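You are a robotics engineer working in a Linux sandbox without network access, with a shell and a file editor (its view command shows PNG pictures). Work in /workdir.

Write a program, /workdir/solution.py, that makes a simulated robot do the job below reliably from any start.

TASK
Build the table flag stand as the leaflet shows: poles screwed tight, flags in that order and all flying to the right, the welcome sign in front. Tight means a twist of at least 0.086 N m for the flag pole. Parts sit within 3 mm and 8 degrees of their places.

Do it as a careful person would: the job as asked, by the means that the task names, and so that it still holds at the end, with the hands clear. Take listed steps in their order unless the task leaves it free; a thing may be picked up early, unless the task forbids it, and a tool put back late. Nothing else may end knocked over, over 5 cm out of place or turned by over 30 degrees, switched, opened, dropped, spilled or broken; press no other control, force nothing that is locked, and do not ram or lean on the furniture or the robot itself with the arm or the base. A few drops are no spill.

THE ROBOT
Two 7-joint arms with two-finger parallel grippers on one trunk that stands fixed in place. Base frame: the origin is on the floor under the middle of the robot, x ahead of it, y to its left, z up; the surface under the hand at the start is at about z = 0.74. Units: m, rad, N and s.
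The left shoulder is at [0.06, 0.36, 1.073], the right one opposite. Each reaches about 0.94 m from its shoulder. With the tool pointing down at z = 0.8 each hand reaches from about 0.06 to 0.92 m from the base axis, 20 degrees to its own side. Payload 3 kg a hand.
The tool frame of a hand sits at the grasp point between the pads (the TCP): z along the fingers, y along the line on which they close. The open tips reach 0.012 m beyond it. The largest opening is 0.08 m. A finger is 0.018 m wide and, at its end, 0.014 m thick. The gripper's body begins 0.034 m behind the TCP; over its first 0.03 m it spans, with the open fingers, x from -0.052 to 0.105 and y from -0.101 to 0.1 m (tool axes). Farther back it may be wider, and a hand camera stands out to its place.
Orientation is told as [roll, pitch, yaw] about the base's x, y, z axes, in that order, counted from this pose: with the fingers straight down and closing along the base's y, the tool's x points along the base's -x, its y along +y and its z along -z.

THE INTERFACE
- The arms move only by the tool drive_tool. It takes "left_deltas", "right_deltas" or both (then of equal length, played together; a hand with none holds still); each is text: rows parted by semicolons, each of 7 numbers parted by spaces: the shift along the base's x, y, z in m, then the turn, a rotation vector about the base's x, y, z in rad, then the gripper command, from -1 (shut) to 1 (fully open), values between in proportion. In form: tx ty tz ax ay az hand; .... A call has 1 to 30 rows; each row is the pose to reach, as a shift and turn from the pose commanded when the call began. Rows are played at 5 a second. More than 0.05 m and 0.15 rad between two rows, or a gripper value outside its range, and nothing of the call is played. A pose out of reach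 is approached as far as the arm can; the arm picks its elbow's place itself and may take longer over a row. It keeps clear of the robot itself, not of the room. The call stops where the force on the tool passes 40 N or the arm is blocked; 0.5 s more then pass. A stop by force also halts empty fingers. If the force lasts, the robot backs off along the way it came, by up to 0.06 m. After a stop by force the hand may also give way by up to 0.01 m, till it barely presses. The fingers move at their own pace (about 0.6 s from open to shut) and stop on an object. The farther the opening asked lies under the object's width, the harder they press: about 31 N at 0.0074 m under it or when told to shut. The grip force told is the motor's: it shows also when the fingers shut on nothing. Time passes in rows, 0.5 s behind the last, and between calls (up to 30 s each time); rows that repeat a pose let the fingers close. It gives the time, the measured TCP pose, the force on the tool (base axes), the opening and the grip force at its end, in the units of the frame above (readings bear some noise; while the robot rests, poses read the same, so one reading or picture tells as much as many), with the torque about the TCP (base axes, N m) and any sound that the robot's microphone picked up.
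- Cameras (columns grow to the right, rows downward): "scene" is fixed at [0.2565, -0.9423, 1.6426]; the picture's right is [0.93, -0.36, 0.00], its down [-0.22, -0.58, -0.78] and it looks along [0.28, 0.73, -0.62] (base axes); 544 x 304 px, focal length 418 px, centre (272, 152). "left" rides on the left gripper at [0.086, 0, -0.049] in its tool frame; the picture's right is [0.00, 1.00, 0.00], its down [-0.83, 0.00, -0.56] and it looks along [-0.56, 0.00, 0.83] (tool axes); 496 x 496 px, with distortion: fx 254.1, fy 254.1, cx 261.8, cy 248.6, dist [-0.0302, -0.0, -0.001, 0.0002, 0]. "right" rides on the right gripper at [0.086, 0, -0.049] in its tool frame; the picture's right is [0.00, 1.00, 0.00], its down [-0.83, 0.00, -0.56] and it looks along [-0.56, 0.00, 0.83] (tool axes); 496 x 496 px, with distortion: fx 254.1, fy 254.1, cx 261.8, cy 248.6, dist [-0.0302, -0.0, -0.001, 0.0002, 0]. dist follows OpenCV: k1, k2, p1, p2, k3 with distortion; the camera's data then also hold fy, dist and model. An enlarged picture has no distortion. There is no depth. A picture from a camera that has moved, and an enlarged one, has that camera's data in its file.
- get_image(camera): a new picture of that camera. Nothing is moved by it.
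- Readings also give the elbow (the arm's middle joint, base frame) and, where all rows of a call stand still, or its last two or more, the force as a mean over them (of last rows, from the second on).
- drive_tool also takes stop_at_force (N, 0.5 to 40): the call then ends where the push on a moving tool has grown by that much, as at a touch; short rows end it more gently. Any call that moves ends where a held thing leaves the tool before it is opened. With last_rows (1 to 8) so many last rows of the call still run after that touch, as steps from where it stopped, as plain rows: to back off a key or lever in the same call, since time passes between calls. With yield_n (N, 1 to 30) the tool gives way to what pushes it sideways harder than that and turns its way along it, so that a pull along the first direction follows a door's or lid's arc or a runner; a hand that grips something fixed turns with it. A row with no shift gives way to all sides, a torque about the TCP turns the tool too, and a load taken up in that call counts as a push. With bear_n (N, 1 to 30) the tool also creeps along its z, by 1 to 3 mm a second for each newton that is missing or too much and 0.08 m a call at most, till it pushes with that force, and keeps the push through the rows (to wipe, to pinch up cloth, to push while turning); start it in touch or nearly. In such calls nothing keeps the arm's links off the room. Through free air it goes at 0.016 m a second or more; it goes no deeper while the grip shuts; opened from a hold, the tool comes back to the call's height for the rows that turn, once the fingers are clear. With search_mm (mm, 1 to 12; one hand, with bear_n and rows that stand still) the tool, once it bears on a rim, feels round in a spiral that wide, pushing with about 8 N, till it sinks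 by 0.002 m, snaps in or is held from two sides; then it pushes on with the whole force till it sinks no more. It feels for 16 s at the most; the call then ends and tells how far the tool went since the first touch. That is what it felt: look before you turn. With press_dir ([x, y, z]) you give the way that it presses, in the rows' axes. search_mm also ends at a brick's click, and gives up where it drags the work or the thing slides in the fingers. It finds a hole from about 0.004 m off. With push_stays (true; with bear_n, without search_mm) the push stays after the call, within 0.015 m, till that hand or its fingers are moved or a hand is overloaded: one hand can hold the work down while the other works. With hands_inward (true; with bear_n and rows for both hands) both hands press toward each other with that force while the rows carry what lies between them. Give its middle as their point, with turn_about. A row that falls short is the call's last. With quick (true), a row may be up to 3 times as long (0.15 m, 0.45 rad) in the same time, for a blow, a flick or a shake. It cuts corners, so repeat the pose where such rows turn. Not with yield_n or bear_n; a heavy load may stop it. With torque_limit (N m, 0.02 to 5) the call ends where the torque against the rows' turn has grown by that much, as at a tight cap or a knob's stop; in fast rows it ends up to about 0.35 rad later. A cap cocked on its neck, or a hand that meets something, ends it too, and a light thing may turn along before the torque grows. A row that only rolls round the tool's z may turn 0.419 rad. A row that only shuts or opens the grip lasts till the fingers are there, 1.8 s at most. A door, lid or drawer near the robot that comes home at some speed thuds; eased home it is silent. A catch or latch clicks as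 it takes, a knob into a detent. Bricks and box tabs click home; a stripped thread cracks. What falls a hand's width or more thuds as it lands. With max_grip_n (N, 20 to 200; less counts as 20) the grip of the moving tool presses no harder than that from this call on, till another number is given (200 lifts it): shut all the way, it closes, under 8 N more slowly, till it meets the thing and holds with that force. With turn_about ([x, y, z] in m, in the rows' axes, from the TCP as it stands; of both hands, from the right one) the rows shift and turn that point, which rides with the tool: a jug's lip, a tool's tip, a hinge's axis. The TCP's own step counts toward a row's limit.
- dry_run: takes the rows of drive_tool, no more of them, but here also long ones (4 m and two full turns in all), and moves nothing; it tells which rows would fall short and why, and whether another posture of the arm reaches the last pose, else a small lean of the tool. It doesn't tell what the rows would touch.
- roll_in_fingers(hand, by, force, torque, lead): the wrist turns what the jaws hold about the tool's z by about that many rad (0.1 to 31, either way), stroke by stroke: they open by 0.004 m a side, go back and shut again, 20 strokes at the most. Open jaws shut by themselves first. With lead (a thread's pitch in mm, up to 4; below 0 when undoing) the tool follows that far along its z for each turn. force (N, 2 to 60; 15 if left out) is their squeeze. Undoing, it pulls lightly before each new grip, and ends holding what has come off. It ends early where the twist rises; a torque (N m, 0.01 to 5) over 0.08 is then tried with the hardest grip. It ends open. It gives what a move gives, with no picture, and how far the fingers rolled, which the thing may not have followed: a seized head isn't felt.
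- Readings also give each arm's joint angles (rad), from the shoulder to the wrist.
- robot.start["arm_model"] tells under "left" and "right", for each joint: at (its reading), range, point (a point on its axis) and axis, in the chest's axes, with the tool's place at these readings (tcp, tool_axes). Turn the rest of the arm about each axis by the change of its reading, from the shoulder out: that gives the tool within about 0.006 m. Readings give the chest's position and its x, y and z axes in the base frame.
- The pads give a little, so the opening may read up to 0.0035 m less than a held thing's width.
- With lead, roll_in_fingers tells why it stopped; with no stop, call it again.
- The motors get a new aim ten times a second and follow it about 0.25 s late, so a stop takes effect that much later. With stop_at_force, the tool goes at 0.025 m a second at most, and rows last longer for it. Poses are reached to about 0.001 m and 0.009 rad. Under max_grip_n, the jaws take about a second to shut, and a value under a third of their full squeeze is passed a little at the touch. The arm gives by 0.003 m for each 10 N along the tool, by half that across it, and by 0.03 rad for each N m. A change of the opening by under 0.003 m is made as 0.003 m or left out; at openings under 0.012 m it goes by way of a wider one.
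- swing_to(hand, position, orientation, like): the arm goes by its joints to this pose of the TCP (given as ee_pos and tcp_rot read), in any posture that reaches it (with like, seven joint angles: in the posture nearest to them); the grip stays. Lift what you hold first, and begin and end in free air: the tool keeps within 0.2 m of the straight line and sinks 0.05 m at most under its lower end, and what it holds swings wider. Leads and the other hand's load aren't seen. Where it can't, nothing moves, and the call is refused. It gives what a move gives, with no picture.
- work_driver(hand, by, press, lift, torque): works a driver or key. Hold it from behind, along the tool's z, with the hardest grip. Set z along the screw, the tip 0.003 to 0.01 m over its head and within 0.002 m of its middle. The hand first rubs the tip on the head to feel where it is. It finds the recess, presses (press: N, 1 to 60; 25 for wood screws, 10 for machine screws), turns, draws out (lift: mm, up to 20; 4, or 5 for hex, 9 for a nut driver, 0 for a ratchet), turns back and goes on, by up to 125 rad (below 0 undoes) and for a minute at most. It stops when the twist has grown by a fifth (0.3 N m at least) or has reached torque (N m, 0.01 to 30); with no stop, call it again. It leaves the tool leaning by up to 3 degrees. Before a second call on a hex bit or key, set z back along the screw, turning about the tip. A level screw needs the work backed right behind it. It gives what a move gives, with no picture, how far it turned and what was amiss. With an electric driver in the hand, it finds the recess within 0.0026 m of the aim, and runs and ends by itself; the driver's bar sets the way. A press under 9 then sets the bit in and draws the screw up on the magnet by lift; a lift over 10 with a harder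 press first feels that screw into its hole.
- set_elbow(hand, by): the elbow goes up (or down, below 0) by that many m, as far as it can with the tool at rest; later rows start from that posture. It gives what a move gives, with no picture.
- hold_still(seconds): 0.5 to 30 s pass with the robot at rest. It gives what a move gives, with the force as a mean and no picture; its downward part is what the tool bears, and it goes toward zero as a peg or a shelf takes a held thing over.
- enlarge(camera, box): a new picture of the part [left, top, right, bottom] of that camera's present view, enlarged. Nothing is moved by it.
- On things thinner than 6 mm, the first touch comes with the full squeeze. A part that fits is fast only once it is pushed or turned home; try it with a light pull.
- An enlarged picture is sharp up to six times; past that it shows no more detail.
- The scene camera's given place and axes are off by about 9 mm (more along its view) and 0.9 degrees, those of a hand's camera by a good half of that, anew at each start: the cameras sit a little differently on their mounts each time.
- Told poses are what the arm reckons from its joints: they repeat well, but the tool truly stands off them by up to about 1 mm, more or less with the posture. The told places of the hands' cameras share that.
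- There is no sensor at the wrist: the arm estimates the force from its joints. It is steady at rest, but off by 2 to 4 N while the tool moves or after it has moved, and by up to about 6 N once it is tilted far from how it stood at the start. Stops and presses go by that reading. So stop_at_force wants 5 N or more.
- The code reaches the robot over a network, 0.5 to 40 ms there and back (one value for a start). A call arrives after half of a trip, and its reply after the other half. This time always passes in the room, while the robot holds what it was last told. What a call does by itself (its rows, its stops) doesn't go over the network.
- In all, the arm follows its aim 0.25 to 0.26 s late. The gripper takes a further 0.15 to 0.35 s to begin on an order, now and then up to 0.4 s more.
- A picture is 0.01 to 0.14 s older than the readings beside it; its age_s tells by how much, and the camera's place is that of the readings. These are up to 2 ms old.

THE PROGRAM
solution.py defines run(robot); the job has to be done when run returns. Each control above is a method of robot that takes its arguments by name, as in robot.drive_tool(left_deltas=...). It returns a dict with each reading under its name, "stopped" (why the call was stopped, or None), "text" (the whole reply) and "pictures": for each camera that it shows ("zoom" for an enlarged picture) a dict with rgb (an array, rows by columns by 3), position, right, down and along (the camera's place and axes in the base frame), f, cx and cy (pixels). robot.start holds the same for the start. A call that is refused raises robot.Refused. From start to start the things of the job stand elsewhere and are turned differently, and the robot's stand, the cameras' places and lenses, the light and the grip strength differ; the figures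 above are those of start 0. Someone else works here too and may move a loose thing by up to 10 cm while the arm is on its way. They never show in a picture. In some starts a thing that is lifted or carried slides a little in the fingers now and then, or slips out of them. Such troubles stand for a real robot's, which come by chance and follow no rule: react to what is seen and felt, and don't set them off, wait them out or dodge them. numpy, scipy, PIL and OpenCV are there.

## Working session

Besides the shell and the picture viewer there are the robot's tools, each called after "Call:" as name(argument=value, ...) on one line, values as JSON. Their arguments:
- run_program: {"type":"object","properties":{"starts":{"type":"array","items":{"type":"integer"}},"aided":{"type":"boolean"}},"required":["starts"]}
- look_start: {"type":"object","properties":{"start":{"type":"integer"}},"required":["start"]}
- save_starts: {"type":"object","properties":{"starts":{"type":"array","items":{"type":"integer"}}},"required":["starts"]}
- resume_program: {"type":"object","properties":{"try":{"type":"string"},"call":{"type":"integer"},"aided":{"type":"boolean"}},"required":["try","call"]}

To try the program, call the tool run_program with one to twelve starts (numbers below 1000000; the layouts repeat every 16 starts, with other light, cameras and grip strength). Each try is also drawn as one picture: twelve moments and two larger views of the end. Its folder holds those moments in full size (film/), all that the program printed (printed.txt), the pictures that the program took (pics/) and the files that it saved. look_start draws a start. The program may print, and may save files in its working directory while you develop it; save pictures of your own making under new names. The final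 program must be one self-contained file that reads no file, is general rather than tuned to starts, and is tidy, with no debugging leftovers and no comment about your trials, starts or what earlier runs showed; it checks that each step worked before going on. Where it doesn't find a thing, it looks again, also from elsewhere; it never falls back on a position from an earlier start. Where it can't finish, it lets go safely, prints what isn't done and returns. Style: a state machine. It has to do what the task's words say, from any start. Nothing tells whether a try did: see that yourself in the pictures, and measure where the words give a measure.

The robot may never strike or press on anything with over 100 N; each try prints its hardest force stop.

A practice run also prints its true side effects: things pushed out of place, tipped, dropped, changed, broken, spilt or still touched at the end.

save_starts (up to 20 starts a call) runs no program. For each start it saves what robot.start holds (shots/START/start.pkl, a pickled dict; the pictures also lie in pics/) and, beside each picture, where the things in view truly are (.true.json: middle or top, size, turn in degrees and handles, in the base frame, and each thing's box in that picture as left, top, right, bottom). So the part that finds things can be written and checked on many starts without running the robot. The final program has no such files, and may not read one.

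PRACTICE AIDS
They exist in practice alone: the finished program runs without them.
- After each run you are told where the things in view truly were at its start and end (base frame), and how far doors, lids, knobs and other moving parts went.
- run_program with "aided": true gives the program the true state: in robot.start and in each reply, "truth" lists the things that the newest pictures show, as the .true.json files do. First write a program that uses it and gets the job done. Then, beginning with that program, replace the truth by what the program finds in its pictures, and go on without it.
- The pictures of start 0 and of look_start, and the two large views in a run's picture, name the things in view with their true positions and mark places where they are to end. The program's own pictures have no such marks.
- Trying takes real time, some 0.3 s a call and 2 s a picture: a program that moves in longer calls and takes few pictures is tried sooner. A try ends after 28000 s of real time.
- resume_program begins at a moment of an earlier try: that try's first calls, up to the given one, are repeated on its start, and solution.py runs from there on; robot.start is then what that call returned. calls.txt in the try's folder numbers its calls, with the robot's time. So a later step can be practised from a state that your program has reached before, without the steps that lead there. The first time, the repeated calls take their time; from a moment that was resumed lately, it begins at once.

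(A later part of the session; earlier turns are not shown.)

```bash
cd /workdir && sed -n 291,560p src/j_work.py
```

```text
            self.lower(TABLE + 0.1 * MM, Arm.CREEP)
        self.unload(Pose(at_height(self.load_pose.p, TABLE), yawed(self.load_pose.yaw)))
        part.fetched = True
        for _ in range(0 if part.kind in ROUND else 2):     # a plate on its edge falls over if it is let go at once
            arm.jaws(arm.opening + 3.3 * MM)
        arm.jaws(WIDE[part.kind])
        arm.move(arm.pose.raised(0.055), 10 * MM)
        self.sight(arm, part, 8 * MM)

    def swing(self, flag, angle):
        """Pushes a flag round on its peg, until its panel is within reach."""
        goal = flag.pose.yaw + angle
        _, arm, poses = self.planner.swing_stroke(flag, angle)
        arm.asked = 0.0
        self.travel(arm, arm.pulled_in(poses[0].raised(0.055)))
        expected = flag.pose
        self.sight(arm, flag, 14 * MM)
        mend = Pose(flag.pose.p, yawed(flag.pose.yaw)) @ expected.inverse()
        poses = [Pose(mend(pose.p), pose.R) for pose in poses]
        self.come_down(arm, poses[0], 18 * MM)
        arm.follow(poses, stop_at_force=14)
        flag.pose = Pose(flag.pose.p, yawed(goal))
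        off = 4 * MM * flag.pose.R[:, 1]
        arm.follow([arm.pose.shifted(off)] + arm.line(arm.pose.shifted(off), arm.pose.shifted(off + 0.055 * UP), Arm.NEAR))
        self.sight(arm, flag, 8 * MM)

    # -------- rescuing

    def reach_in(self, arm, grasp):
        """Comes to a grasp along the fingers.  If their tips are near a floor there, they feel for it and stay just off it."""
        ready, gap = backed(grasp, 25 * MM), box_gap(grasp, finger_boxes(arm.asked), floor=self.scene.floor(grasp.p))
        beyond = max(gap, 0) + 2.5 * MM if gap < 3 * MM else 0.0
        arm.move(ready, 10 * MM)
        arm.settle(ready, 0.6 * MM)
        for force, back, step in ((9, 6 * MM, Arm.GENTLE), (7, -beyond, Arm.CREEP), (10, 1.5 * MM, Arm.CREEP)):
            if grasp.inverse()(arm.pose.p)[2] < -back - 0.5 * MM:
                arm.feel(backed(grasp, back).p - arm.pose.p, step, force)
        deepest = arm.pose
        if grasp.inverse()(deepest.p)[2] < -4.5 * MM:
            raise Trouble("the fingers met something on their way in")
        for _ in range(6 if beyond else 0):
            if arm.pose.p[2] < deepest.p[2] + 0.3 * MM:
                arm.move(arm.pose.raised(0.6 * MM))

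    def pick_up(self, arm, thing, grasp, width):
        """Looks at a fallen part from close by, pinches it and lifts it."""
        grip, level = thing.pose.inverse() @ grasp, thing.pose.inverse() @ Pose(grasp.p)
        arm.asked = width + PINCH_ROOM
        self.travel(arm, arm.pulled_in(backed(grasp, 0.06)))
        thing.pose = self.measure([arm.look(thing.points, 10 * MM)], thing, (4, 4, 0.3, 5, 5, 40), 6 * MM, pivot=level)
        grasp = thing.pose @ grip
        self.reach_in(arm, grasp)
        self.shut_on(arm, thing, grip, grasp)
        if abs(arm.opening + MM - width) > 3.5 * MM:
            self.lose_load()
            raise Trouble(f"the fingers have a wrong hold of the {thing.kind}")
        arm.move(arm.pose.raised(0.05), 6 * MM)

    def push(self, arm, thing, start, end):
        """Pushes a fallen part along with shut fingers, as far as it goes with ease."""
        arm.asked = 0.0
        self.travel(arm, arm.pulled_in(backed(start, 0.06)))
        thing.doubts, thing.pushes = 1, thing.pushes + 1
        self.reach_in(arm, start)
        arm.feel(end.p - start.p, Arm.GENTLE, 9)
        thing.pose = thing.pose.shifted(at_height(arm.pose.p - start.p, 0))
        clear = arm.pose.shifted(-3 * MM * unit(end.p - start.p))
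        arm.follow([clear] + arm.line(clear, backed(clear, 0.06), 8 * MM))

    def hand_over(self):
        """Lets the other hand take the held part from above, so that it can be stood up."""
        giver, part = self.holder, self.load
        taker = next(arm for arm in self.arms if arm is not giver)
        pose, take = self.planner.hand_over(giver, taker, part, self.grip)
        self.travel(giver, pose @ self.grip)
        taker.asked, grasp = WIDE[part.kind], self.load_pose @ take
        self.aim = taker, grasp @ Pose([0, -0.025, -0.06])
        taker.follow(self.swing_over(taker, backed(grasp, 0.15)))
        if part.kind != "sign":     # it can't slide far in a pinch by its edges, and shows badly against the white hand
            views = []
            for side in (-0.025, 0.025):
                taker.move(grasp @ Pose([0, side, -0.06]))
                views.append(taker.look(self.load_pose(SKINS[part.kind]), 15 * MM))
            tips = [giver.pose(piece) for piece in box_pieces(finger_boxes(giver.opening)[::2])]
            turns = [(pitch, 0) for pitch in (0, 0.15, -0.15, 0.3, -0.3)]
            self.fit_load(views, -giver.pose.R[:, 2], turns, (3, 2, 3, 20, 80, 20), part.shape, tips)
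            grasp = self.load_pose @ take
        taker.move(backed(grasp, 0.06))
        self.reach_in(taker, grasp)
        self.shut_on(taker, part, take, grasp)
        giver.jaws(giver.opening + PINCH_ROOM)
        giver.move(backed(giver.pose, 0.04), 5 * MM, stop_at_force=12)
        giver.move(backed(giver.pose, 0.11))

    def lay_down(self):
        """Lays the held part on the table, however it sits in the fingers."""
        arm = self.holder
        self.travel(arm, self.planner.lay_down(arm, self.load, self.grip).raised(self.hang(arm)))
        self.let_down()

    def let_down(self):
        """Lowers the held part onto whatever is under it, and leaves it there."""
        arm = self.holder
        arm.play(arm.line(arm.pose, arm.pose.raised(TABLE - arm.pose.p[2]), Arm.GENTLE), stop_at_force=9)
        self.lose_load()
        self.back_off(arm)

    # -------- fitting

    def line_up(self, post):
        """Brings the held part just over its post, by a picture that shows both.  Returns the pose of its seat."""
        arm, part, scene = self.holder, self.load, self.scene
        kind = part.kind
        cost, seated = self.planner.delivery(arm, kind, self.grip, post, part)
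        if cost == math.inf:
            raise Trouble(f"the {kind} can't be brought to its post")
        axes = yawed((seated @ self.grip.inverse()).yaw)
        entry = ENTRIES[kind] - SEATS[kind]
        target = scene.find({"rosette": "stud", "pole": "rosette"}.get(kind, "pole"), post)
        over = Pose(scene.seat(kind, post).p, axes).raised(entry + 20 * MM) @ self.grip
        self.travel(arm, self.vantage(arm, [over @ Pose([0, y, 0]) for y in (-0.02, 0.02, -0.03, 0.03, -0.04, 0.04)], target))

        part.pose = self.load_pose
        own = SKINS[kind]
        foot = part.pose(own[(own[:, 2] < 0.06) & (np.linalg.norm(own[:, :2], axis=1) < 0.02)])
        top = target.points[target.points[:, 2] > target.points[:, 2].max() - 0.025]
        view = arm.look(np.r_[foot, top], 9 * MM)
        self.check_load([view] if kind == "rosette" else [view, self.look_at_load()])
        self.sight_post(view, target)
        seat = Pose(scene.seat(kind, post).p, axes)
        if kind == "pole":
            over = view.tool.shifted(seat.raised(entry).p - part.pose.p)
        else:
            over = seat.raised(entry) @ self.grip
        high, low = over.raised(15 * MM), over.raised(2 * MM)
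        arm.follow(arm.line(arm.pose, high, Arm.NEAR) + arm.line(high, low, 7 * MM))
        arm.settle(low, point=self.grip.inverse().p)
        return seat

    def thread_on(self, post):
        """Gets the held part's hole onto its post.  Returns the pose of its seat."""
        arm, kind = self.holder, self.load.kind
        inside = BASE_TOP + ENTRIES[kind] - 4 * MM
        for attempt in range(3):
            seat = self.line_up(post)
            arm.feel(-8 * MM * UP)
            if self.load_pose.p[2] > inside:
                arm.play([arm.pose] * 6, bear_n=5, **({"search_mm": 3} if attempt else {}))
            if self.load_pose.p[2] < inside:
                return seat
            arm.move(arm.pose.raised(20 * MM))
        raise Trouble(f"the {kind} does not go onto its post")

    def drive_home(self, seat, post):
        """Brings the held part, which is on its post, down to its seat and leaves it there."""
        arm, part = self.holder, self.load
        if part.kind == "finial":
            arm.play([arm.pose] * 10, bear_n=20)
        elif part.kind != "pole":
            missing = self.lower(seat.p[2] + 0.5 * MM, Arm.GENTLE)
            if missing > ENTRIES[part.kind] - SEATS[part.kind] - 9 * MM:
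                raise Trouble(f"the {part.kind} sticks on its post")
            if missing > 4 * MM:    # it is jammed in the fingers; once let go it lines up with its post
                seat = seat.raised(missing)
        self.unload(seat, post)
        if part.kind == "pole":
            self.spin(arm, part)
        arm.jaws(WIDE[part.kind])
        arm.move(arm.pose.raised(0.05), 10 * MM)

    def spin(self, arm, pole):
        """Spins a pole down its thread by its tip, until the twist rises."""
        for _ in range(4):
            stop = arm.call(self.robot.roll_in_fingers, hand=arm.name, by=31, force=30, torque=0.1, lead=1.0)
            arm.asked = arm.opening
            pole.spun += arm.reply.get("fingers rolled", 0.0)
            if stop and "twist" not in stop:
                raise Trouble(f"the pole could not be spun ({stop})")
            if pole.spun > (0.5 if stop else 1.4) * THREAD_TURN:     # weak fingers slip on the tip before the twist rises
                return
            if stop:    # the thread has caught too soon
                arm.call(self.robot.roll_in_fingers, hand=arm.name, by=-pole.spun - 1, force=30, lead=-1.0)
                pole.spun = 0.0
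        raise Trouble("the pole does not run down its thread")

    def reseat(self, arm, part, grasp):
        """Takes hold of a part that sits badly on its post, turns it the right way and drives it home."""
        post = part.post
        self.grasp(arm, part, grasp)
        seat, pose = self.scene.seat(part.kind, post), self.load_pose
        angle = wrap(seat.yaw - pose.yaw) if part.kind == "flag" else 0.0
        arm.follow([spun(pose, share * angle) @ self.grip for share in np.linspace(0, 1, 2 + int(abs(angle) / 0.08))])
        self.drive_home(seat, post)

    def sight_slot(self, arm, sign):
        """A picture of the sign and of the slot, whose place is measured by the nearest rosette."""
        scene = self.scene
        rosette = min((scene.find("rosette", post) for post in (1, 2)), key=lambda it: flat_distance(it.pose.p, (arm.pose @ MOUNT).p))
        view = arm.look(np.r_[sign.points, rosette.points], 8 * MM)
        shift = self.measure([view], rosette, (3, 3, 0.3, 0, 0, 0), 5 * MM, scene.find("pole", rosette.post).pieces).p - rosette.pose.p
        for post in POSTS:
            scene.shift_post(post, shift)
        return view

    def slot_in(self, post):
        """Sets the held sign's foot into the slot's mouth, and raises the sign until it drops in."""
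        arm, sign, scene = self.holder, self.load, self.scene
        self.travel(arm, backed(scene.slot @ LEANING_SIGN @ self.grip, 0.06))
        arm.move(backed(arm.pose, -0.045), 8 * MM)
        for attempt in range(5):
            sign.pose = self.load_pose
            view = self.sight_slot(arm, sign)
            sign.pose = self.measure([view], sign, (5, 0.5, 0.3, 10, 3, 3), 6 * MM, [], pivot=Pose(self.grip.p))
            self.grip = sign.pose.inverse() @ view.tool
            mouth = scene.slot @ LEANING_SIGN
            if attempt and np.all(np.abs(mouth.inverse()(sign.pose.p)) < (0.9 * MM, 1.3 * MM, 2 * MM)):
                break
            ready = backed(mouth @ self.grip, 5 * MM)
            arm.move(backed(arm.pose, 5 * MM * bool(attempt)))
            arm.move(ready, 5 * MM)
            arm.settle(ready)
            arm.feel(5.7 * MM * ready.R[:, 2], force=8)
        else:
            raise Trouble("the sign does not find the slot")
        poses = righting(scene.slot, self.grip)
        self.unload(scene.seat("sign", post), post)
        arm.jaws(WIDE["sign"])
        arm.follow(arm.line(arm.pose, poses[0], 2 * MM) + poses + poses[-1:] * 4, stop_at_force=15)
        arm.move(backed(arm.pose, 0.06), 8 * MM)

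    def wrench(self, pole):
        """Tightens a pole by its thick shaft, where the fingers have twice the lever, until they slip."""
        for arm, stroke in self.planner.wrench_strokes(pole):
            arm.asked, outside = 30 * MM, withdrawn(stroke[0], 0.06)
            self.make_way(arm)
            way = self.swing_over(arm, outside)
            if arm.can_follow(way + arm.line(outside, stroke[0], Arm.NEAR) + stroke):
                break
        else:
            raise Trouble("there is no room to tighten a pole")
        self.aim = arm, outside
        arm.follow(way + [outside])
        self.measure([arm.look(pole.points, 8 * MM)], pole, (3, 3, 3, 3, 3, 0), 6 * MM, [])
        for _ in range(2):
            arm.move(stroke[0], 10 * MM)
            arm.settle(stroke[0], 0.6 * MM)
            arm.jaws(0.0)
            if not 8 * MM < arm.opening < 14 * MM:
                raise Trouble("the fingers missed the pole's shaft")
            stop = arm.play([Pose(arm.pose.p, pose.R @ stroke[0].R.T @ arm.pose.R) for pose in stroke])
            arm.jaws(30 * MM)
            if stop:
                raise Trouble(f"the tightening stroke was cut short ({stop})")
        arm.move(stroke[0], 10 * MM)
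        arm.move(outside)
```

```bash
cd /workdir && cat src/k_job.py; cat o_log.py o_r.py
```

```text
# ------------------------------------------------------------------ the job

class State(enum.Enum):
    """The states of the job; each value names the method of Job that does the state's step."""
    SURVEY = "survey"
    LAY_OUT = "lay_out"
    CALIBRATE = "calibrate"
    SEARCH = "search"
    CHOOSE = "choose"
    SWING = "swing_flag"
    TAKE = "take_part"
    PICK_UP = "pick_part_up"
    PUSH = "push_part"
    HAND_OVER = "hand_part_over"
    PUT_DOWN = "put_part_down"
    LAY_DOWN = "lay_part_down"
    FIT = "fit_part"
    TIGHTEN = "tighten"
    REVISIT = "revisit"
    CHECK = "check"
    MEND = "mend"
    RECOVER = "recover"
    FINISH = "finish"
    END = None


PATIENCE = 12       # so many setbacks in a row are borne
MOST_STEPS = 400

# How much too high (mm) a part may look on its seat.  What does not yield to mending is an error of the measurement.
SEAT_MARGINS = {"rosette": 2.5, "pole": 2.5, "flag": 4.0, "finial": 2.5, "sign": 6.0}


class Job(Worker):
    """The state machine.  Each state's method does its step and returns the next state."""

    def __init__(self, robot):
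        super().__init__(robot)
        self.state = State.SURVEY
        self.views = []         # the pictures of the last survey
        self.plan = NO_PLAN
        self.laid_out = False   # whether the scene has been laid out with calibrated cameras
        self.setbacks = 0       # since a part was last found to sit as it should
        self.inspected = False  # whether the flags have been looked at again, after everything else

    def run(self):
        for count in itertools.count():
            if self.state is State.END:
                return
            if self.setbacks > PATIENCE or count > MOST_STEPS:
                self.state = State.FINISH
            self.state = self.step()

    def step(self):
        try:
            return getattr(self, self.state.value)()
        except (Trouble, self.robot.Refused) as trouble:
            print(f"{self.state.name}: {trouble}")
            self.setbacks += 1
            return State.RECOVER

    # -------- the states

    def survey(self):
        self.photograph()
        if not self.laid_out:
            return State.LAY_OUT
        for fixture in self.scene.loose(*FIXTURES):
            if pose := self.masked_survey().moved(fixture):
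                self.scene.move_fixture(fixture, pose)
        return State.CHOOSE if self.load else State.SEARCH

    def lay_out(self):
        self.find_fixtures()
        self.find_small_parts()
        self.find_clutter()
        self.laid_out = all(arm.camera.calibrated for arm in self.arms)
        return State.CHOOSE if self.laid_out else State.CALIBRATE

    def calibrate(self):
        for arm in self.arms:
            if not arm.camera.calibrated:
                self.calibrate_arm(arm)
        return State.LAY_OUT

    def search(self):
        for part in self.scene.loose(*STEPS):
            if part.doubts:
                self.search_for(part)
        self.find_clutter()
        return State.CHOOSE

    def choose(self):
        """Picks the next thing to do, in the leaflet's order."""
        scene = self.scene
        if self.load:
            return self.choose_for_load()
        if scene.step is None:
            if self.inspected:
                return State.FINISH
            self.inspected = True
            for flag in scene.mounted("flag"):
                flag.done = False
        for part in scene.mounted(scene.step):
            if not part.done:
                self.plan = Plan(0.0, None, part)
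                return State.REVISIT if part.kind != "pole" or part.spun > THREAD_TURN / 2 else State.MEND
        rescue = cheapest(map(self.planner.rescue, scene.fallen()), NO_PLAN)
        self.plan = rescue
        if rescue.cost > 3 * EASY:
            self.plan = self.choose_push(2)
        if self.plan.cost == math.inf:
            self.plan = self.choose_part(scene.step)
        if self.plan.cost == math.inf:
            self.plan = rescue if rescue.cost < math.inf else self.choose_push(6)
        if self.plan.cost == math.inf:
            raise Trouble(f"no {scene.step} can be brought to its post")
        plan = self.plan
        return State.PUSH if plan.end else State.PICK_UP if plan.width else State.SWING if plan.swing else State.TAKE

    def choose_push(self, most):
        return cheapest((self.planner.push(part) for part in self.scene.fallen() if part.pushes < most), NO_PLAN)

    def choose_part(self, kind):
        scene, planner = self.scene, self.planner
        if kind == "pole" and not scene.mounted(kind) and (plan := planner.fetch(planner.hemmed_in())).cost < math.inf:
            return plan
        for post in scene.empty_posts(kind)[::-1]:
            plan = planner.next_move([part for part in scene.at_hand(kind) if post in scene.posts_for(part)], post)
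            if plan.cost < math.inf:
                return plan
        return NO_PLAN

    def choose_for_load(self):
        if self.fumbles > 3:
            return State.LAY_DOWN
        if not stands(self.grip):
            return State.HAND_OVER
        return State.PUT_DOWN if self.plan.post is None or self.fumbles > 1 else State.FIT

    def swing_flag(self):
        self.swing(self.plan.thing, self.plan.swing)
        return State.CHOOSE

    def take_part(self):
        self.take(self.plan.arm, self.plan.thing, self.plan.grasp)
        return State.PUT_DOWN if self.plan.post is None else State.FIT

    def pick_part_up(self):
        self.pick_up(self.plan.arm, self.plan.thing, self.plan.grasp, self.plan.width)
        return State.CHOOSE

    def push_part(self):
        self.push(self.plan.arm, self.plan.thing, self.plan.grasp, self.plan.end)
        return State.SURVEY

    def hand_part_over(self):
        self.hand_over()
        self.plan = Plan(0.0, self.holder, self.load, None, self.planner.post_for(self.holder, self.load, self.grip))
        return State.CHOOSE

    def put_part_down(self):
        self.put_down()
        return State.CHOOSE

    def lay_part_down(self):
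        self.lay_down()
        return State.SURVEY

    def fit_part(self):
        post = self.plan.post
        if self.load.kind == "sign":
            self.slot_in(post)
        else:
            self.drive_home(self.thread_on(post), post)
        return State.CHECK

    def tighten(self):
        self.wrench(self.plan.thing)
        self.plan.thing.done, self.setbacks = True, 0
        return State.CHOOSE

    def revisit(self):
        part = self.plan.thing
        arm, pose = self.planner.viewpoint(part)
        self.plan, arm.asked = self.plan._replace(arm=arm), WIDE[part.kind]
        self.travel(arm, pose)
        return State.CHECK

    def check(self):
        part = self.plan.thing
        high, turned = self.check_seat(self.plan.arm, part)
        if high > (SEAT_MARGINS[part.kind] + part.mends / 2) * MM or abs(turned) > math.radians(4):
            self.setbacks += 1
            return State.MEND
        if part.kind == "pole":
            return State.TIGHTEN
        part.done, self.setbacks = True, 0
        return State.CHOOSE

    def mend(self):
        part = self.plan.thing
        arm, grasp = self.planner.regrasp(part)
        self.plan, part.mends = Plan(0.0, arm, part, grasp, part.post), part.mends + 1
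        self.reseat(arm, part, grasp)
        return State.CHECK

    def recover(self):
        """Gets clear of what went wrong, so that the table can be looked at anew."""
        if self.aim:
            arm, pose = self.aim
            arm.shunned.append(pose)
            self.aim = None
        if self.load:
            self.fumbles += 1
            self.check_hold()
        for arm in sorted(self.arms, key=lambda it: it.loaded):
            self.back_off(arm)
        for part in self.scene.fallen():
            part.doubts += part is not self.load
        for part in self.scene.things:
            if part.kind in STEPS and not part.done and part.doubts > 1:
                part.post = None
        misplaced = any(thing.doubts and thing.post is not None for thing in self.scene.things)
        return State.CHOOSE if self.load and not misplaced else State.SURVEY

    def finish(self):
        """Lets go of whatever is held, takes the hands away and tells what is not done."""
        for action in [self.lay_down, self.let_down] + [functools.partial(self.park, arm) for arm in self.arms]:
            try:
                if self.load or action not in (self.lay_down, self.let_down):
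                    action()
            except (Trouble, self.robot.Refused) as trouble:
                print(f"FINISH: {trouble}")
        undone = [f"{kind} ({count})" for kind in STEPS
                  if (count := len(self.scene.empty_posts(kind)) + sum(not part.done for part in self.scene.mounted(kind)))]
        print("Not done: " + ", ".join(undone) if undone else "The flag stand is built.")
        return State.END

    # -------- finding things

    def photograph(self):
        """Takes pictures of the whole table; after a setback it takes them from other places."""
        shift = 0.04 * math.sin(2.0 * self.setbacks)
        self.views = []
        for arm, ys in zip(self.arms, ((0.40, 0.16), (-0.35, -0.08))):
            self.make_way(arm)
            views = []
            for x, y in ((0.42, ys[0]), (0.66, ys[0]), (0.66, ys[1]), (0.42, ys[1])):
                self.aloft(arm, x + shift, y - abs(shift))
                views.append(arm.picture([42, 0, 482, 440]))
                if arm is self.holder:
                    views[-1].carried = [self.load_pose(piece) for piece in self.load.shape]
            arm.camera.grey = table_tint(views)
            self.views += views

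    def photograph_place(self, place, radius):
        """Takes enlarged pictures of a place from all round it."""
        arm = min(self.arms, key=lambda it: flat_distance(it.shoulder, place))
        self.make_way(arm)
        views = []
        for side in np.radians([-95, -35, 35, 95]):
            yaw = arm.azimuth(place) + side
            x, y, _ = place - 0.14 * yawed(yaw)[:, 0]
            self.aloft(arm, max(x, 0.3), min(y, self.scene.wall[0, 1] - 0.16), yaw)
            views.append(arm.look(place, radius))
        return views

    def find_fixtures(self):
        """Lays out the scene from scratch: the base, the block with the poles, and the rack with the flags and the sign."""
        survey = Survey(self.views)
        base, (block, poles), flags = survey.base(), survey.block(), survey.flags()
        if base is None or block is None or len(poles) < len(POSTS) or len(flags) < len(POSTS):
            raise Trouble("the base, the poles and the flags are not all to be seen")
        things = [Thing("base", base), Thing("block", block), Thing("rack", flags["green"])]
        things += [Thing("stud", Pose(base(STUD_PLACES[post])), post=post) for post in POSTS]
        things += [Thing("pole", Pose(place)) for place in poles]
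        things += [Thing("flag", pose, colour) for colour, pose in flags.items()]
        things += [Thing("peg", Pose(pose.p)) for pose in flags.values()]
        self.scene.things = things + [Thing("sign", flags["green"] @ Pose(SIGN_IN_RACK))]

    def known_pieces(self):
        """The pieces of the parts whose places are known."""
        return [piece for part in self.scene.things for piece in part.pieces
                if part.kind in STEPS + ("stud",) and part is not self.load and (part.done or not part.doubts)]

    def masked_survey(self):
        """The survey, less the known parts, which could be taken for others."""
        survey = Survey(self.views)
        survey.hide(self.known_pieces())
        return survey

    def find_small_parts(self):
        """Adds the rosettes and the finials to the scene; those that don't show are left to a later search."""
        scene = self.scene
        for kind, places in zip(("rosette", "finial"), self.masked_survey().loose_parts(scene.loose(*FIXTURES))):
            scene.things += [Thing(kind, Pose(place)) for place in places]
            for _ in POSTS[len(places):]:
                scene.things.append(Thing(kind, Pose(at_height(scene.find("base").pose.p, TABLE))))
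                scene.things[-1].doubts = 1

    def find_clutter(self):
        survey = self.masked_survey()
        self.scene.wall = survey.wall()
        self.scene.clutter = survey.clutter([piece for thing in self.scene.things for piece in thing.pieces])

    def search_for(self, part):
        """Looks closely at the places where the survey shows a lost part's colour."""
        for place in sightings(self.masked_survey(), part, self.scene.clutter):
            pose = locate(self.photograph_place(place, SEARCH_RADIUS[part.kind]), part, place, self.known_pieces())
            if pose:
                part.pose, part.doubts = pose, 0
                part.pose, part.post = self.scene.sunk(part), self.scene.post_under(part)
                return

    def calibration_poses(self, arm, place):
        """Free poses that look at a place, in groups that share the arm's posture."""
        middle, points = arm.twisted(place, np.zeros(3), 0.3 * math.sin(2.0 * self.setbacks)).yaw, self.scene.points()
        groups = [[Pose(at_height(place, TABLE + height), tool_frame(middle + yaw)) for yaw in yaws]
                  for height, yaws in ((0.28, (0, -1.5, 1.5)), (0.12, (1.5, 0, -1.5)))]
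        for shift, roll in ((0.05, 0), (-0.05, 0), (0, 0.4), (0, -0.4)):
            groups.append([Pose(place, tool_frame(middle, 0, roll)) @ Pose([0, shift, -0.135])])
        return [[pose for pose in poses if effort(arm, [pose], Arm.OPEN, points) < math.inf] for poses in groups]

    def calibrate_arm(self, arm):
        """Finds the true place of an arm's camera by looking at one small part from many sides."""
        scene = self.scene

        def awkwardness(part):
            poses = sum(self.calibration_poses(arm, part.pose.p), [])
            if len(poses) < FEWEST_SIGHTS:
                return math.inf
            return (effort(arm, poses, Arm.OPEN, scene.points()) + flat_distance(part.pose.p, (0.58, 0.12 * arm.side))
                    - 2 * len(poses) + 1.2 * (part.kind == "rosette"))      # a rosette's flank mirrors the table

        part = min(scene.at_hand("rosette", "finial"), key=awkwardness, default=None)
        if part is None or awkwardness(part) == math.inf:
            raise Trouble(f"the {arm.name} camera has nothing to be calibrated by")
        groups = self.calibration_poses(arm, part.pose.p)
        views = []
        for poses in groups:
            views.append([])
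            for pose in poses:
                self.travel(arm, pose)
                views[-1].append(arm.look(part.pose.p + 0.01 * UP, 0.038))
        screens = [piece for other in scene.loose(*ROUND) if other is not part for piece in other.pieces]
        if not calibrate(arm.camera, views, part.shape, part.pose.p, screens):
            self.aim = arm, sum(groups, [])[0]
            raise Trouble(f"the pictures of the {arm.name} camera do not agree")


def run(robot):
    Job(robot).run()
import pickle,time,os,traceback
np.set_printoptions(precision=2,suppress=True,linewidth=220)
class Logged:
    def __init__(s,robot,n=0): s._r=robot; s.n=n; s.start=robot.start; s.Refused=robot.Refused; s.last=robot.start
    def __getattr__(s,k):
        f=getattr(s._r,k)
        def g(**kw):
            s.n+=1; o=f(**kw)
            if k not in('enlarge','get_image','dry_run'):
                s.last=o
                h=kw.get('hand') or ('left' if 'left_deltas' in kw else 'right'); ex={a:b for a,b in kw.items() if 'deltas' not in a and a not in('hand','position','orientation','like')}
                rows=kw.get(h+'_deltas','').split(';')
                if VERB or ex or o['stopped']:
                    print('  #%d %s %s n%d %s p%s F%s T%s op%.1f g%.0f %s'%(s.n,k[:5],h[0],len(rows),ex or '',np.round(np.array(o[h+'_ee_pos'])*1000,1).tolist(),o[h+'_contact_force'],o[h+'_wrist_torque'],o[h+'_opening']*1000,o[h+'_grasp_force'],(o['stopped'] or '')[:60]),
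                          {a:b for a,b in o.items() if not a.startswith(('left','right','chest','stopped')) and a not in('text','stopped','clock','pictures','truth')} or '')
            return o
        return g
VERB=False; LOG=[None]; FITS=[]
_fit=fit
def fit(views,shape,guess,feature,spread,reach,behind=(),pivot=ORIGIN):
    p,q=_fit(views,shape,guess,feature,spread,reach,behind,pivot)
    if spread[0]!=30 and shape is not SIGN_EDGE:
        d=guess.inverse()@p; n=LOG[0].n; v=views[-1]; name='fit_%03d_%d'%(n,len(FITS)); FITS.append(name)
        print('  %s q%.2f d%s r%s'%(name,q,d.p*1000,np.round(turn_of(d.R)*1000)))
        im=v.rgb[...,::-1].copy(); m=cv2.dilate(v.cover(v.hand_pieces()+list(behind)),np.ones((7,7),np.uint8))
        P,_=outline(v,[p(x) for x in shape],m,5.0)
        for x in v.project(P): cv2.circle(im,tuple(np.round(x).astype(int)),1,(255,0,255),-1)
        im=im[::-1,::-1].copy(); cv2.putText(im,'%s %.2f'%(name[4:],q),(5,22),0,0.7,(255,255,255),2); cv2.imwrite(name+'.jpg',im)
        pickle.dump(dump((views,shape,guess,spread,reach,list(behind),pivot,getattr(feature,'__name__',''),[c.cell_contents for c in feature.__closure__ or ()])),open(name+'.pkl','wb'))
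    return p,q
def dump(o,memo=None):
    memo={} if memo is None else memo
    if type(o) in(list,tuple): return type(o)(dump(x,memo) for x in o)
    if isinstance(o,dict): return {k:dump(v,memo) for k,v in o.items() if k not in('pictures','truth') }
    if isinstance(o,Logged): return {'@':'robot'}
    if isinstance(o,State): return {'@':'State','v':o.name}
    if isinstance(o,Plan): return {'@':'Plan','v':[dump(x,memo) for x in o]}
    if type(o).__name__ in globals() and type(o) is globals()[type(o).__name__] and hasattr(o,'__dict__') and not isinstance(o,Rotation):
        if id(o) not in memo:
            memo[id(o)]=d={'@':type(o).__name__}; d.update({k:dump(v,memo) for k,v in o.__dict__.items() if k!='views'})
        return memo[id(o)]
    return o
def undump(o,robot=None,memo=None):
    memo={} if memo is None else memo
    if isinstance(o,(list,tuple)): return type(o)(undump(x,robot,memo) for x in o)
    if isinstance(o,dict):
        if o.get('@')=='robot': return robot
        if o.get('@')=='State': return State[o['v']]
        if o.get('@')=='Plan': return Plan(*undump(o['v'],robot,memo))
        if '@' in o:
            if id(o) not in memo:
                c=globals()[o['@']]; memo[id(o)]=x=c.__new__(c); x.__dict__.update({k:undump(v,robot,memo) for k,v in o.items() if k!='@'})
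            return memo[id(o)]
        return {k:undump(v,robot,memo) for k,v in o.items()}
    return o
def checkpoint(job,name=''):
    print('== checkpoint',job.robot.n,name); pickle.dump(dump(job),open('job_%03d.pkl'%job.robot.n,'wb'))
def begin(robot):
    if 'RESUME' in globals():
        def far(x):
            rp=max((a['reply'] for a in pickle.loads(x[1])['arms']),key=lambda q:q['clock'])
            return sum(np.abs(np.subtract(rp[h+'_ee_pos'],robot.start[h+'_ee_pos'])).sum() for h in HANDS)+1e-4*abs(rp['clock']-robot.start['clock'])
        n,b=min(RESUME,key=far); print('resume',n)
        r=LOG[0]=Logged(robot,n); job=undump(pickle.loads(b),r); job.views=[]
        for a in job.arms: a.reply=robot.start
        for t in job.scene.things: t.__dict__={**Thing('pole',None).__dict__,**t.__dict__}
        return job
    LOG[0]=Logged(robot); return Job(LOG[0])
def snap(arm,name,pts,margin):
    v=arm.look(pts,margin); cv2.imwrite('snap_%03d_%s.jpg'%(LOG[0].n,name),v.rgb[::-1,::-1,::-1]); return v
STOP=lambda job,e: False
def truth(job,tag):
    o=job.robot._r.get_image(camera='scene'); job.robot.n+=1; T=list(o.get('truth') or [])
    for t in T:
        if t.get('tilt',0)>2: print('   T',t['name'],t['centre'],t.get('yaw'),t.get('tilt'))
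def beliefs(job):
    for t in job.scene.things:
        if t.kind not in('stud','peg') and (t.doubts or not t.standing): print('   B',t.kind,t.colour or '',t.post,np.round(t.points.mean(0),3).tolist(),round(math.degrees(t.pose.yaw)),'lean',round(math.degrees(t.pose.lean)),'doubts %d'%t.doubts if t.doubts else '')
SUM=[]
_cs=Worker.check_seat
def check_seat(s,arm,part):
    h,t=_cs(s,arm,part); print('check',part.kind,part.post,round(h*1000,1),round(math.degrees(t),1)); return h,t
Worker.check_seat=check_seat
_ca=Job.calibrate_arm
def calibrate_arm(s,arm): _ca(s,arm); print('cal',arm.name,arm.camera.mend*1000,round(arm.camera.lift*1000,2))
Job.calibrate_arm=calibrate_arm
_lo=locate
def locate(views,thing,place,known):
    p=_lo(views,thing,place,known); n=LOG[0].n
    pickle.dump(dump((views,thing,place,known)),open('loc_%03d.pkl'%n,'wb')); print('  locate',n,thing.kind,place,p and (p.p,round(math.degrees(p.lean))))
    return p
def save(s): pickle.dump(dump(s),open('job_%03d.pkl'%s.robot.n,'wb'))
def step(s):
    st=s.state; p=s.plan; t0=time.process_time()
    if st not in(State.SEARCH,State.LAY_OUT,State.CHECK) and (st is State.CHOOSE or not os.path.exists('job_%03d.pkl'%s.robot.n)): save(s)
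    info=()
    if p.thing and st in(State.TAKE,State.SWING,State.PICK_UP,State.PUSH):
        g=p.thing.pose.inverse()@p.grasp
        info=(p.thing.colour or p.thing.kind,p.post,p.arm.name,'%.1f'%p.cost,g.p*1000,'tilt %.0f'%math.degrees(p.grasp.lean),p.width and 'w%.0f'%(p.width*1000) or '',p.end.p-p.grasp.p if p.end else '')
    print('== %d %s t%.0f w%.0f'%(s.robot.n,st.name,s.robot.last['clock'],time.time()-T0),*info)
    if st in(State.MEND,State.PICK_UP,State.PUSH,State.HAND_OVER,State.LAY_DOWN): SUM.append('%d %s'%(s.robot.n,st.name))
    try:
        nx=getattr(s,st.value)()
        if st is State.SURVEY: pickle.dump(dump((s.views,s.scene)),open('survey_%03d.pkl'%s.robot.n,'wb'))
        if st is State.SEARCH: beliefs(s)
    except (Trouble,s.robot.Refused) as e:
        where=[f.name for f in traceback.extract_tb(e.__traceback__)][2:]
        print('!! %d %s: %s'%(s.robot.n,st.name,e),where); SUM.append('%d!%s %s: %s'%(s.robot.n,st.name,p.thing and p.thing.kind,'slip' if 'slipped' in str(e) else str(e)[:50]))
        print('   text:',[l for l in s.robot.last['text'].split('\n') if not l.startswith(('left_','right_','chest','clock'))],[s.robot.last[h+'_joint angles'] for h in HANDS])
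        s.setbacks+=1
        if st is State.LAY_OUT: pickle.dump(dump((s.views,s.scene)),open('survey_%03d.pkl'%s.robot.n,'wb'))
        if STOP(s,e): s.state=State.RECOVER; save(s); return State.END
        return State.RECOVER
    if time.process_time()-t0>15: print('   cpu %.0f'%(time.process_time()-t0))
    return nx
Job.step=step
def main(job): job.run()
def run(robot):
    global T0; T0=time.time()
    job=begin(robot)
    try: main(job)
    except Exception: print(traceback.format_exc()); SUM.append('CRASH '+traceback.format_exc()[-300:])
    print('\n'*1+' '*2500); print('SUM',job.robot.n,sum(t.done for t in job.scene.things),'w%.0f'%(time.time()-T0),'; '.join(SUM))
```

```bash
cd /workdir && cat src/g_search.py; cat o_r.py lg.sh t40.py t54.py t56.py; ls runs | tail -30
```

```text
# ------------------------------------------------------------------ parts that have gone astray

FLOORS = TABLE + MM * np.array([0, 6, 16, 30])      # the table, and the fixtures' tops, holes and slots
HALF_TURNS = [turn(math.pi * axis) for axis in np.eye(3)]
SEARCH_RADIUS = {"rosette": 0.05, "pole": 0.17, "flag": 0.09, "finial": 0.05, "sign": 0.10}

# What is printed on both faces of the flat parts: the pen's width and its strokes, in mm from the face's middle.
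# The waves on the blue flag look the same upside down.
PRINTS = {"yellow": (9, [[(x, -10), (x, top)] for x, top in ((-13, -7), (0, 2), (13, 11))]),
          "red": (3, [[(x, 16), (x + 11, 0), (x, -16)] for x in (-19, -6, 8)]),
          "green": (13, [[dot, dot] for dot in ((0, 10), (-10, -8), (10, -8))]),
          "blue": (1, [[(-24, 0), (24, 0)]]),
          "sign": (10, [[(-38, 5), (38, 5)]])}


def membership(thing, scale):
    """A function of the tints that is 1 on a thing and 0 elsewhere, for pictures with so many pixels per metre."""
    def is_flag(a, b, light):
        return ramp(np.hypot(a - FLAG_TINTS[thing.colour][0], b - FLAG_TINTS[thing.colour][1]), 0.55, 0.35)

    def is_metal(a, b, light):
        return is_brass(a, b, light) * ramp(b - a, 0.2, 0.4)

    def is_sign(a, b, light):
        """Lying, it is brighter than the table; standing, only its top edge and its print show."""
        levels = np.uint8(np.clip(128 + 80 * light, 0, 255))
        grey = ramp(np.hypot(a, 0.7 * b), 0.16, 0.08)
        return np.maximum(is_paper(a, b, light), grey * ramp(cv2.absdiff(levels, cv2.medianBlur(levels, size)), 6.0, 14.0))

    size = 2 * round(6 * MM * scale) + 1
    member = is_flag if thing.colour else is_sign if thing.kind == "sign" else is_metal
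    gap = cv2.getStructuringElement(cv2.MORPH_ELLIPSE, (3, 3) if thing.kind in ROUND else (size, size))
    return lambda *tints: cv2.morphologyEx(np.float32(member(*tints)), cv2.MORPH_CLOSE, gap)


def sightings(survey, thing, clutter):
    """The places where a survey shows a part's colour, the likeliest first."""
    member, radius = membership(thing, 750), SEARCH_RADIUS[thing.kind]
    score = np.max([survey.over_ring(survey.level(TABLE + height, member)[0], 0, 6 * MM if thing.kind in ROUND else 15 * MM)
                    for height in MM * np.array([6, 20, 36, 52])], 0)
    cells = np.dstack([survey.x, survey.y])
    score *= ramp(KDTree(clutter[:, :2]).query(cells, distance_upper_bound=0.03)[0], -0.01, 0.03)
    score /= 1 + (np.linalg.norm(cells - thing.pose.p[:2], axis=2) / 0.25) ** 2
    places = []
    for _ in range(3):
        places.append(survey.peak(score)[0])
        score[survey.within(places[-1], radius)] = 0
    if all(flat_distance(place, thing.pose.p) > radius / 2 for place in places):
        places.insert(int(thing.kind != "sign"), at_height(thing.pose.p, TABLE))     # a standing sign hardly shows
    return places


@functools.cache
def probes(kind):
    """The middle of a part, and from there some points inside it and some just round its outline."""
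    corners = np.concatenate(SHAPES[kind])
    axes = [np.arange(low - 7 * MM, high + 7 * MM, 1.5 * MM) for low, high in zip(corners.min(0), corners.max(0))]
    if kind not in ROUND:
        axes[1] = [0.0]
    grid = np.random.default_rng(0).permutation(np.stack(np.meshgrid(*axes), -1).reshape(-1, 3))
    depth = np.min([(np.c_[grid, np.ones(len(grid))] @ ConvexHull(piece).equations.T).max(1) for piece in SHAPES[kind]], 0)
    middle = grid[depth < 0].mean(0)
    return middle, grid[depth < 0][:90] - middle, grid[np.abs(depth - 4.5 * MM) < 2 * MM][:90] - middle


class Patches:
    """The patches of a part's colour that the known pieces leave in some pictures of a place."""

    def __init__(self, views, thing, place, known):
        self.views, self.thing, self.place, self.maps = views, thing, place, []
        for view in views:
            clear = 1 - np.float32(cv2.dilate(view.cover(known + view.hand_pieces()), np.ones((5, 5), np.uint8)))
            member = membership(thing, view.scale(place))(*view.tints())
            self.maps.append(cv2.GaussianBlur(np.dstack([member * clear, clear]), (0, 0), 1.2 * MM * view.scale(place)))
        self.middle, self.inner, self.outer = probes(thing.kind)

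    def at(self, points):
        """In what share of the pictures that show them the points have the part's colour."""
        sums = sum(cv2.remap(maps, np.float32(np.clip(view.project(points), -9, 999)), None, cv2.INTER_LINEAR)
                   for view, maps in zip(self.views, self.maps))
        return sums[..., 0] / np.maximum(sums[..., 1], len(self.views) / 2)

    def match(self, centres, axes):
        """How well the part would fill a patch, for a stack of poses of its middle; it has to rest on something."""
        points = centres[:, None] + np.r_[self.inner, self.outer] @ axes.transpose(0, 2, 1)
        inside, outside = np.split(self.at(points), [len(self.inner)], axis=1)
        lowest = points[:, :len(self.inner), 2].min(1) - TABLE
        return inside.mean(1) - 0.6 * outside.mean(1) - 20 * np.abs(lowest - np.clip(lowest, 0, 0.04))

    def best_pose(self):
        """Tries many poses at random, and improves fewer and fewer of the best in ever smaller steps."""
        rng, radius = np.random.default_rng(0), SEARCH_RADIUS[self.thing.kind]
        extent = np.linalg.norm(self.inner, axis=1).max()
        cells = at_height(self.place, TABLE) + rng.uniform((-radius, -radius, 0), (radius, radius, 0.11), (600, 500, 3))
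        weights = self.at(cells).ravel().astype(float) ** 8 + 1e-12
        centres = rng.choice(cells.reshape(-1, 3), 8000, p=weights / weights.sum())
        axes = Rotation.from_quat(rng.normal(size=(8000, 4))).as_matrix()
        scores = self.match(centres, axes)
        for count, step in ((500, 0.25), (250, 0.15), (100, 0.08), (40, 0.04), (20, 0.02)):
            best = np.argsort(-scores)[:count]
            centres, axes, scores = centres[best], axes[best], scores[best]
            for _ in range(16):
                moves = step * rng.normal(size=(count, 6)) * rng.uniform(0, 1, (count, 6)) ** 2
                turned = axes @ Rotation.from_rotvec(2 * moves[:, 3:]).as_matrix()
                shifted = centres + extent * np.einsum("nij,nj->ni", turned, moves[:, :3])
                values = self.match(shifted, turned)
                better = values > scores
                centres[better], axes[better], scores[better] = shifted[better], turned[better], values[better]
        return Pose(centres[scores.argmax()], axes[scores.argmax()]) @ Pose(-self.middle)


def overturned(thing, pose, half_turn):
    """A pose turned end over end, so that the thing fills nearly the same room."""
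    corners = np.concatenate(thing.shape)
    middle = (corners.min(0) + corners.max(0)) / 2
    return pose @ Pose(middle, half_turn) @ Pose(-middle)


def legibility(views, thing, pose):
    """How much better a flat part's print reads in this pose than upside down, from -1 to 1."""
    width, strokes = PRINTS[thing.colour or thing.kind]
    half = np.array([34, 22] if thing.colour else [52, 13])
    template = np.zeros(2 * half[::-1] + 1, np.float32)
    cv2.polylines(template, [np.int32(stroke) + half for stroke in strokes], False, 1.0, width)
    middle, thickness = thing.shape[-1].mean(0), np.ptp(thing.shape[-1][:, 1])
    x, z = MM * np.array(np.meshgrid(*(np.arange(-n - 3, n + 4) for n in half)))
    margins, weights = [], []
    for view in views:
        facing = -unit(pose.inverse()(view.eye.p) - middle)[1]
        pixels = view.project(pose(middle + np.sign(facing) * np.dstack([x, 0 * x - thickness / 2, z * np.sign(facing)])))
        light = cv2.remap(view.tints()[2], np.float32(pixels), None, cv2.INTER_LINEAR, borderMode=cv2.BORDER_REPLICATE)
        ink = np.abs(light - np.median(light, axis=1, keepdims=True))
        right, wrong = (cv2.matchTemplate(ink, np.ascontiguousarray(way), cv2.TM_CCOEFF_NORMED).max()
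                        for way in (template, template[::-1, ::-1]))
        margins.append(right - wrong)
        weights.append(facing ** 2 * max(right, wrong, 0.01) ** 2)
    return np.dot(margins, weights) / (sum(weights) + 0.02)


def right_way_up(views, thing, pose):
    """Of the two poses that a flat part's outline allows, the one its print speaks for, else the one nearer to its last."""
    other, corners = overturned(thing, pose, HALF_TURNS[0]), np.concatenate(thing.shape)
    near, far = (np.linalg.norm(it(corners) - thing.pose(corners), axis=1).mean() for it in (pose, other))
    return pose if legibility(views, thing, pose) + 0.04 * np.sign(far - near) > 0 else other


def at_rest(thing, pose):
    """A measured pose, made upright and set onto a floor if it is nearly so."""
    corners = np.concatenate(thing.shape)
    if thing.kind == "rosette" and pose.R[2, 2] < 0:      # its two faces can't be told apart
        pose = overturned(thing, pose, HALF_TURNS[0])
    if pose.R[2, 2] > math.cos(0.14):
        top = corners[:, 2].max() * UP
        pose = Pose(pose(top) - top, yawed(pose.yaw))
    gap = min(FLOORS - pose(corners)[:, 2].min(), key=abs)
    return pose.raised(gap) if abs(gap) < 3 * MM else pose


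def locate(views, thing, place, known):
    """The pose of a part near a place, in whatever attitude; None if the pictures don't show it."""
    patches = Patches(views, thing, place, known)
    rough = patches.best_pose()
    guesses, shape = [rough, overturned(thing, rough, HALF_TURNS[0 if thing.kind in ROUND else 2])], thing.shape
    spread = (3, 3, 3, 100, 100, 0 if thing.kind in ROUND else 100)
    if thing.kind == "sign":
        guesses = [rough if rough.R[2, 2] > 0 else overturned(thing, rough, HALF_TURNS[0])]
        if rough.lean < 0.6:
            shape, spread = SIGN_EDGE, (3, 3, 3, 0, 50, 50)
    fits = [(guess, 0.0) for guess in guesses]
    for reach in (5 * MM, 2 * MM):
        fits = [fit(views, shape, pose, thing.feature, spread, reach, known, Pose(np.concatenate(shape).mean(0)))
                for pose, _ in fits]
    pose, quality = max(fits, key=lambda found: found[1])
    if quality < 0.65 or patches.match(pose(patches.middle)[None], pose.R[None])[0] < 0.39:
        return None
    return at_rest(thing, pose if thing.kind in ROUND else right_way_up(views, thing, pose))
STOP=lambda job,e: False
def truth(job,tag):
    o=job.robot._r.get_image(camera='scene'); job.robot.n+=1; T=list(o.get('truth') or [])
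    for t in T:
        if t.get('tilt',0)>2: print('   T',t['name'],t['centre'],t.get('yaw'),t.get('tilt'))
def beliefs(job):
    for t in job.scene.things:
        if t.kind not in('stud','peg') and (t.doubts or not t.standing): print('   B',t.kind,t.colour or '',t.post,np.round(t.points.mean(0),3).tolist(),round(math.degrees(t.pose.yaw)),'lean',round(math.degrees(t.pose.lean)),'doubts %d'%t.doubts if t.doubts else '')
SUM=[]
_cs=Worker.check_seat
def check_seat(s,arm,part):
    h,t=_cs(s,arm,part); print('check',part.kind,part.post,round(h*1000,1),round(math.degrees(t),1)); return h,t
Worker.check_seat=check_seat
_ca=Job.calibrate_arm
def calibrate_arm(s,arm): _ca(s,arm); print('cal',arm.name,arm.camera.mend*1000,round(arm.camera.lift*1000,2))
Job.calibrate_arm=calibrate_arm
_lo=locate
def locate(views,thing,place,known):
    p=_lo(views,thing,place,known); n=LOG[0].n
    pickle.dump(dump((views,thing,place,known)),open('loc_%03d.pkl'%n,'wb')); print('  locate',n,thing.kind,place,p and (p.p,round(math.degrees(p.lean))))
    return p
def save(s): pickle.dump(dump(s),open('job_%03d.pkl'%s.robot.n,'wb'))
def step(s):
    st=s.state; p=s.plan; t0=time.process_time()
    if st not in(State.SEARCH,State.LAY_OUT,State.CHECK) and (st is State.CHOOSE or not os.path.exists('job_%03d.pkl'%s.robot.n)): save(s)
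    info=()
    if p.thing and st in(State.TAKE,State.SWING,State.PICK_UP,State.PUSH):
        g=p.thing.pose.inverse()@p.grasp
        info=(p.thing.colour or p.thing.kind,p.post,p.arm.name,'%.1f'%p.cost,g.p*1000,'tilt %.0f'%math.degrees(p.grasp.lean),p.width and 'w%.0f'%(p.width*1000) or '',p.end.p-p.grasp.p if p.end else '')
    print('== %d %s t%.0f w%.0f'%(s.robot.n,st.name,s.robot.last['clock'],time.time()-T0),*info)
    if st in(State.MEND,State.PICK_UP,State.PUSH,State.HAND_OVER,State.LAY_DOWN): SUM.append('%d %s'%(s.robot.n,st.name))
    try:
        nx=getattr(s,st.value)()
        if st is State.SURVEY: pickle.dump(dump((s.views,s.scene)),open('survey_%03d.pkl'%s.robot.n,'wb'))
        if st is State.SEARCH: beliefs(s)
    except (Trouble,s.robot.Refused) as e:
        where=[f.name for f in traceback.extract_tb(e.__traceback__)][2:]
        print('!! %d %s: %s'%(s.robot.n,st.name,e),where); SUM.append('%d!%s %s: %s'%(s.robot.n,st.name,p.thing and p.thing.kind,'slip' if 'slipped' in str(e) else str(e)[:50]))
        print('   text:',[l for l in s.robot.last['text'].split('\n') if not l.startswith(('left_','right_','chest','clock'))],[s.robot.last[h+'_joint angles'] for h in HANDS])
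        s.setbacks+=1
        if st is State.LAY_OUT: pickle.dump(dump((s.views,s.scene)),open('survey_%03d.pkl'%s.robot.n,'wb'))
        if STOP(s,e): s.state=State.RECOVER; save(s); return State.END
        return State.RECOVER
    if time.process_time()-t0>15: print('   cpu %.0f'%(time.process_time()-t0))
    return nx
Job.step=step
def main(job): job.run()
def run(robot):
    global T0; T0=time.time()
    job=begin(robot)
    try: main(job)
    except Exception: print(traceback.format_exc()); SUM.append('CRASH '+traceback.format_exc()[-300:])
    print('\n'*1+' '*2500); print('SUM',job.robot.n,sum(t.done for t in job.scene.things),'w%.0f'%(time.time()-T0),'; '.join(SUM))
#!/bin/bash
# lg.sh run from to [width]
awk -v a=$2 -v b=$3 '/^(==|!!) [0-9]+/{n=$2} n>=a&&n<=b' runs/$1/printed.txt | grep -v '^ *$' | grep -v "^SUM\|^== .* \(RECOVER\|CHOOSE\|SURVEY\|SEARCH\)" | sed -e "s/{'stop_at_force': \([0-9]*\)}/sf\1/; s/ T\[[^]]*\]//; s/stopped in row \([0-9]*\) ([a-z]* hand): the/stop\1/; s/{'stops so far[^}]*}//" | cut -c1-${4:-170}
from t16 import *
class R: start={}; Refused=KeyError
def job(f):
    j=undump(pickle.load(open(f,'rb')),R)
    for t in j.scene.things: t.__dict__={**Thing('pole',None).__dict__,**t.__dict__}
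    return j
def show(sc,arms,kinds=None,always=False):
    P=Planner(sc,arms)
    for t in sc.fallen():
        if kinds and t.kind not in kinds: continue
        t0=time.time(); p=P.rescue(t); t1=time.time()
        print(t.kind,t.colour or '',t.points.mean(0),'lean %.0f'%math.degrees(t.pose.lean),'cost %.1f %.1fs'%(p.cost,t1-t0),end=' ')
        if p.arm: g=t.pose.inverse()@p.grasp; print(p.arm.name,g.p*1000,g.R[:,2],'w%.0f'%(p.width*1000),'tilt %.0f'%math.degrees(p.grasp.lean),stands(g),end=' ')
        if p.cost>6 or always:
            d=P.push(t); print('| push %.1f %.1fs'%(d.cost,time.time()-t1),*((d.arm.name,d.grasp.p*1000,(d.end.p-d.grasp.p)*1000,'tilt %.0f'%math.degrees(d.grasp.lean)) if d.arm else ()),end='')
        print()
if __name__=='__main__':
    for f in ('040_start1/job_132','040_start5/job_131','040_start5/job_236','040_start7/job_231'):
        j=job('runs/%s.pkl'%f); print(f,end=' '); show(j.scene,j.arms)
    arms=[Arm(R,h) for h in HANDS]
    for s,sc in undump(pickle.load(open('v/fallen.pkl','rb'))):
        if s in(0,5,14): print(s); show(sc,arms,('flag','sign'))
from t50 import *
def why(arm,poses,opening,points):
    o=[]
    for pose in poses:
        near = points[np.linalg.norm(points - pose.p, axis=1) < 0.2]
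        o.append((box_gap(pose, finger_boxes(opening), near),box_gap(pose, BODY_BOXES, near),link_gap(arm, pose, points[points[:, 2] > TABLE + 0.05]),arm.slack(pose),-arm.slack(pose),-abs(arm.twist(pose)[1]),-abs(arm.wrung(pose))))
    m=np.min(o,0); return 'fing %.0f body %.0f link %.0f slack %.0f..%.0f twist %.1f wrung %.1f'%(*(m[:4]*1000),-m[4]*1000,-m[5],-m[6])
if __name__=='__main__':
  j=job('runs/044_start30/job_530.pkl'); sc=j.scene; pole=j.plan.thing
  point, points = pole.pose.p + (SHOULDER_HEIGHT - 12 * MM) * UP, sc.points(pole)
  for arm in j.arms:
    for side in np.radians(np.arange(-120, 121, 15)):
      stroke = [Pose(point, tool_frame(arm.azimuth(point) + side - angle, -1.1)) for angle in np.arange(0, 0.41, 0.05)]
      poses=stroke[::4] + column(arm, withdrawn(stroke[0], 0.06))
      print(arm.name,round(math.degrees(side)),'%.1f'%effort(arm,poses,30*MM,points),why(arm,poses,30*MM,points))
  for t in sc.things:
    if t.kind not in('stud','peg'): print(t.kind,t.colour,t.post,t.pose.p,round(math.degrees(t.pose.yaw)))
from t50 import *
def scenes():
    if not os.path.exists('v/scenes16.pkl'):
        out={}
        for s in range(16):
            fs=sorted(glob.glob('runs/044_start%d/job_0[6-9]?.pkl'%(s+16)))+sorted(glob.glob('runs/040_start%d/job_0[6-9]?.pkl'%s))+sorted(glob.glob('runs/036_start%d/job_0[6-9]?.pkl'%s))
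            js=[j for j in map(job,fs) if all(a.camera.calibrated for a in j.arms) and not j.load]
            if js: out[s]=js[0].scene; continue
            C,log,views=load(s); j=Job(R); j.views=views
            for a in j.arms: a.camera=C[a.name]
            j.find_fixtures(); j.find_small_parts(); j.find_clutter(); out[s]=j.scene
        pickle.dump(dump(out),open('v/scenes16.pkl','wb'))
    return undump(pickle.load(open('v/scenes16.pkl','rb')))
if __name__=='__main__':
    for s,sc in scenes().items():
        b=sc.find('base').pose; print(s,b.p,round(math.degrees(b.yaw)),'rack',sc.find('rack').pose.p,round(math.degrees(sc.find('rack').pose.yaw)),'block',sc.find('block').pose.p)
038_start7
038_start8
039_start0
040_start0
040_start1
040_start10
040_start12
040_start14
040_start2
040_start3
040_start4
040_start5
040_start6
040_start7
040_start8
041_start1
042_start5
043_start7
044_start16
044_start17
044_start18
044_start19
044_start20
044_start21
044_start22
044_start23
044_start24
044_start26
044_start28
044_start30
```

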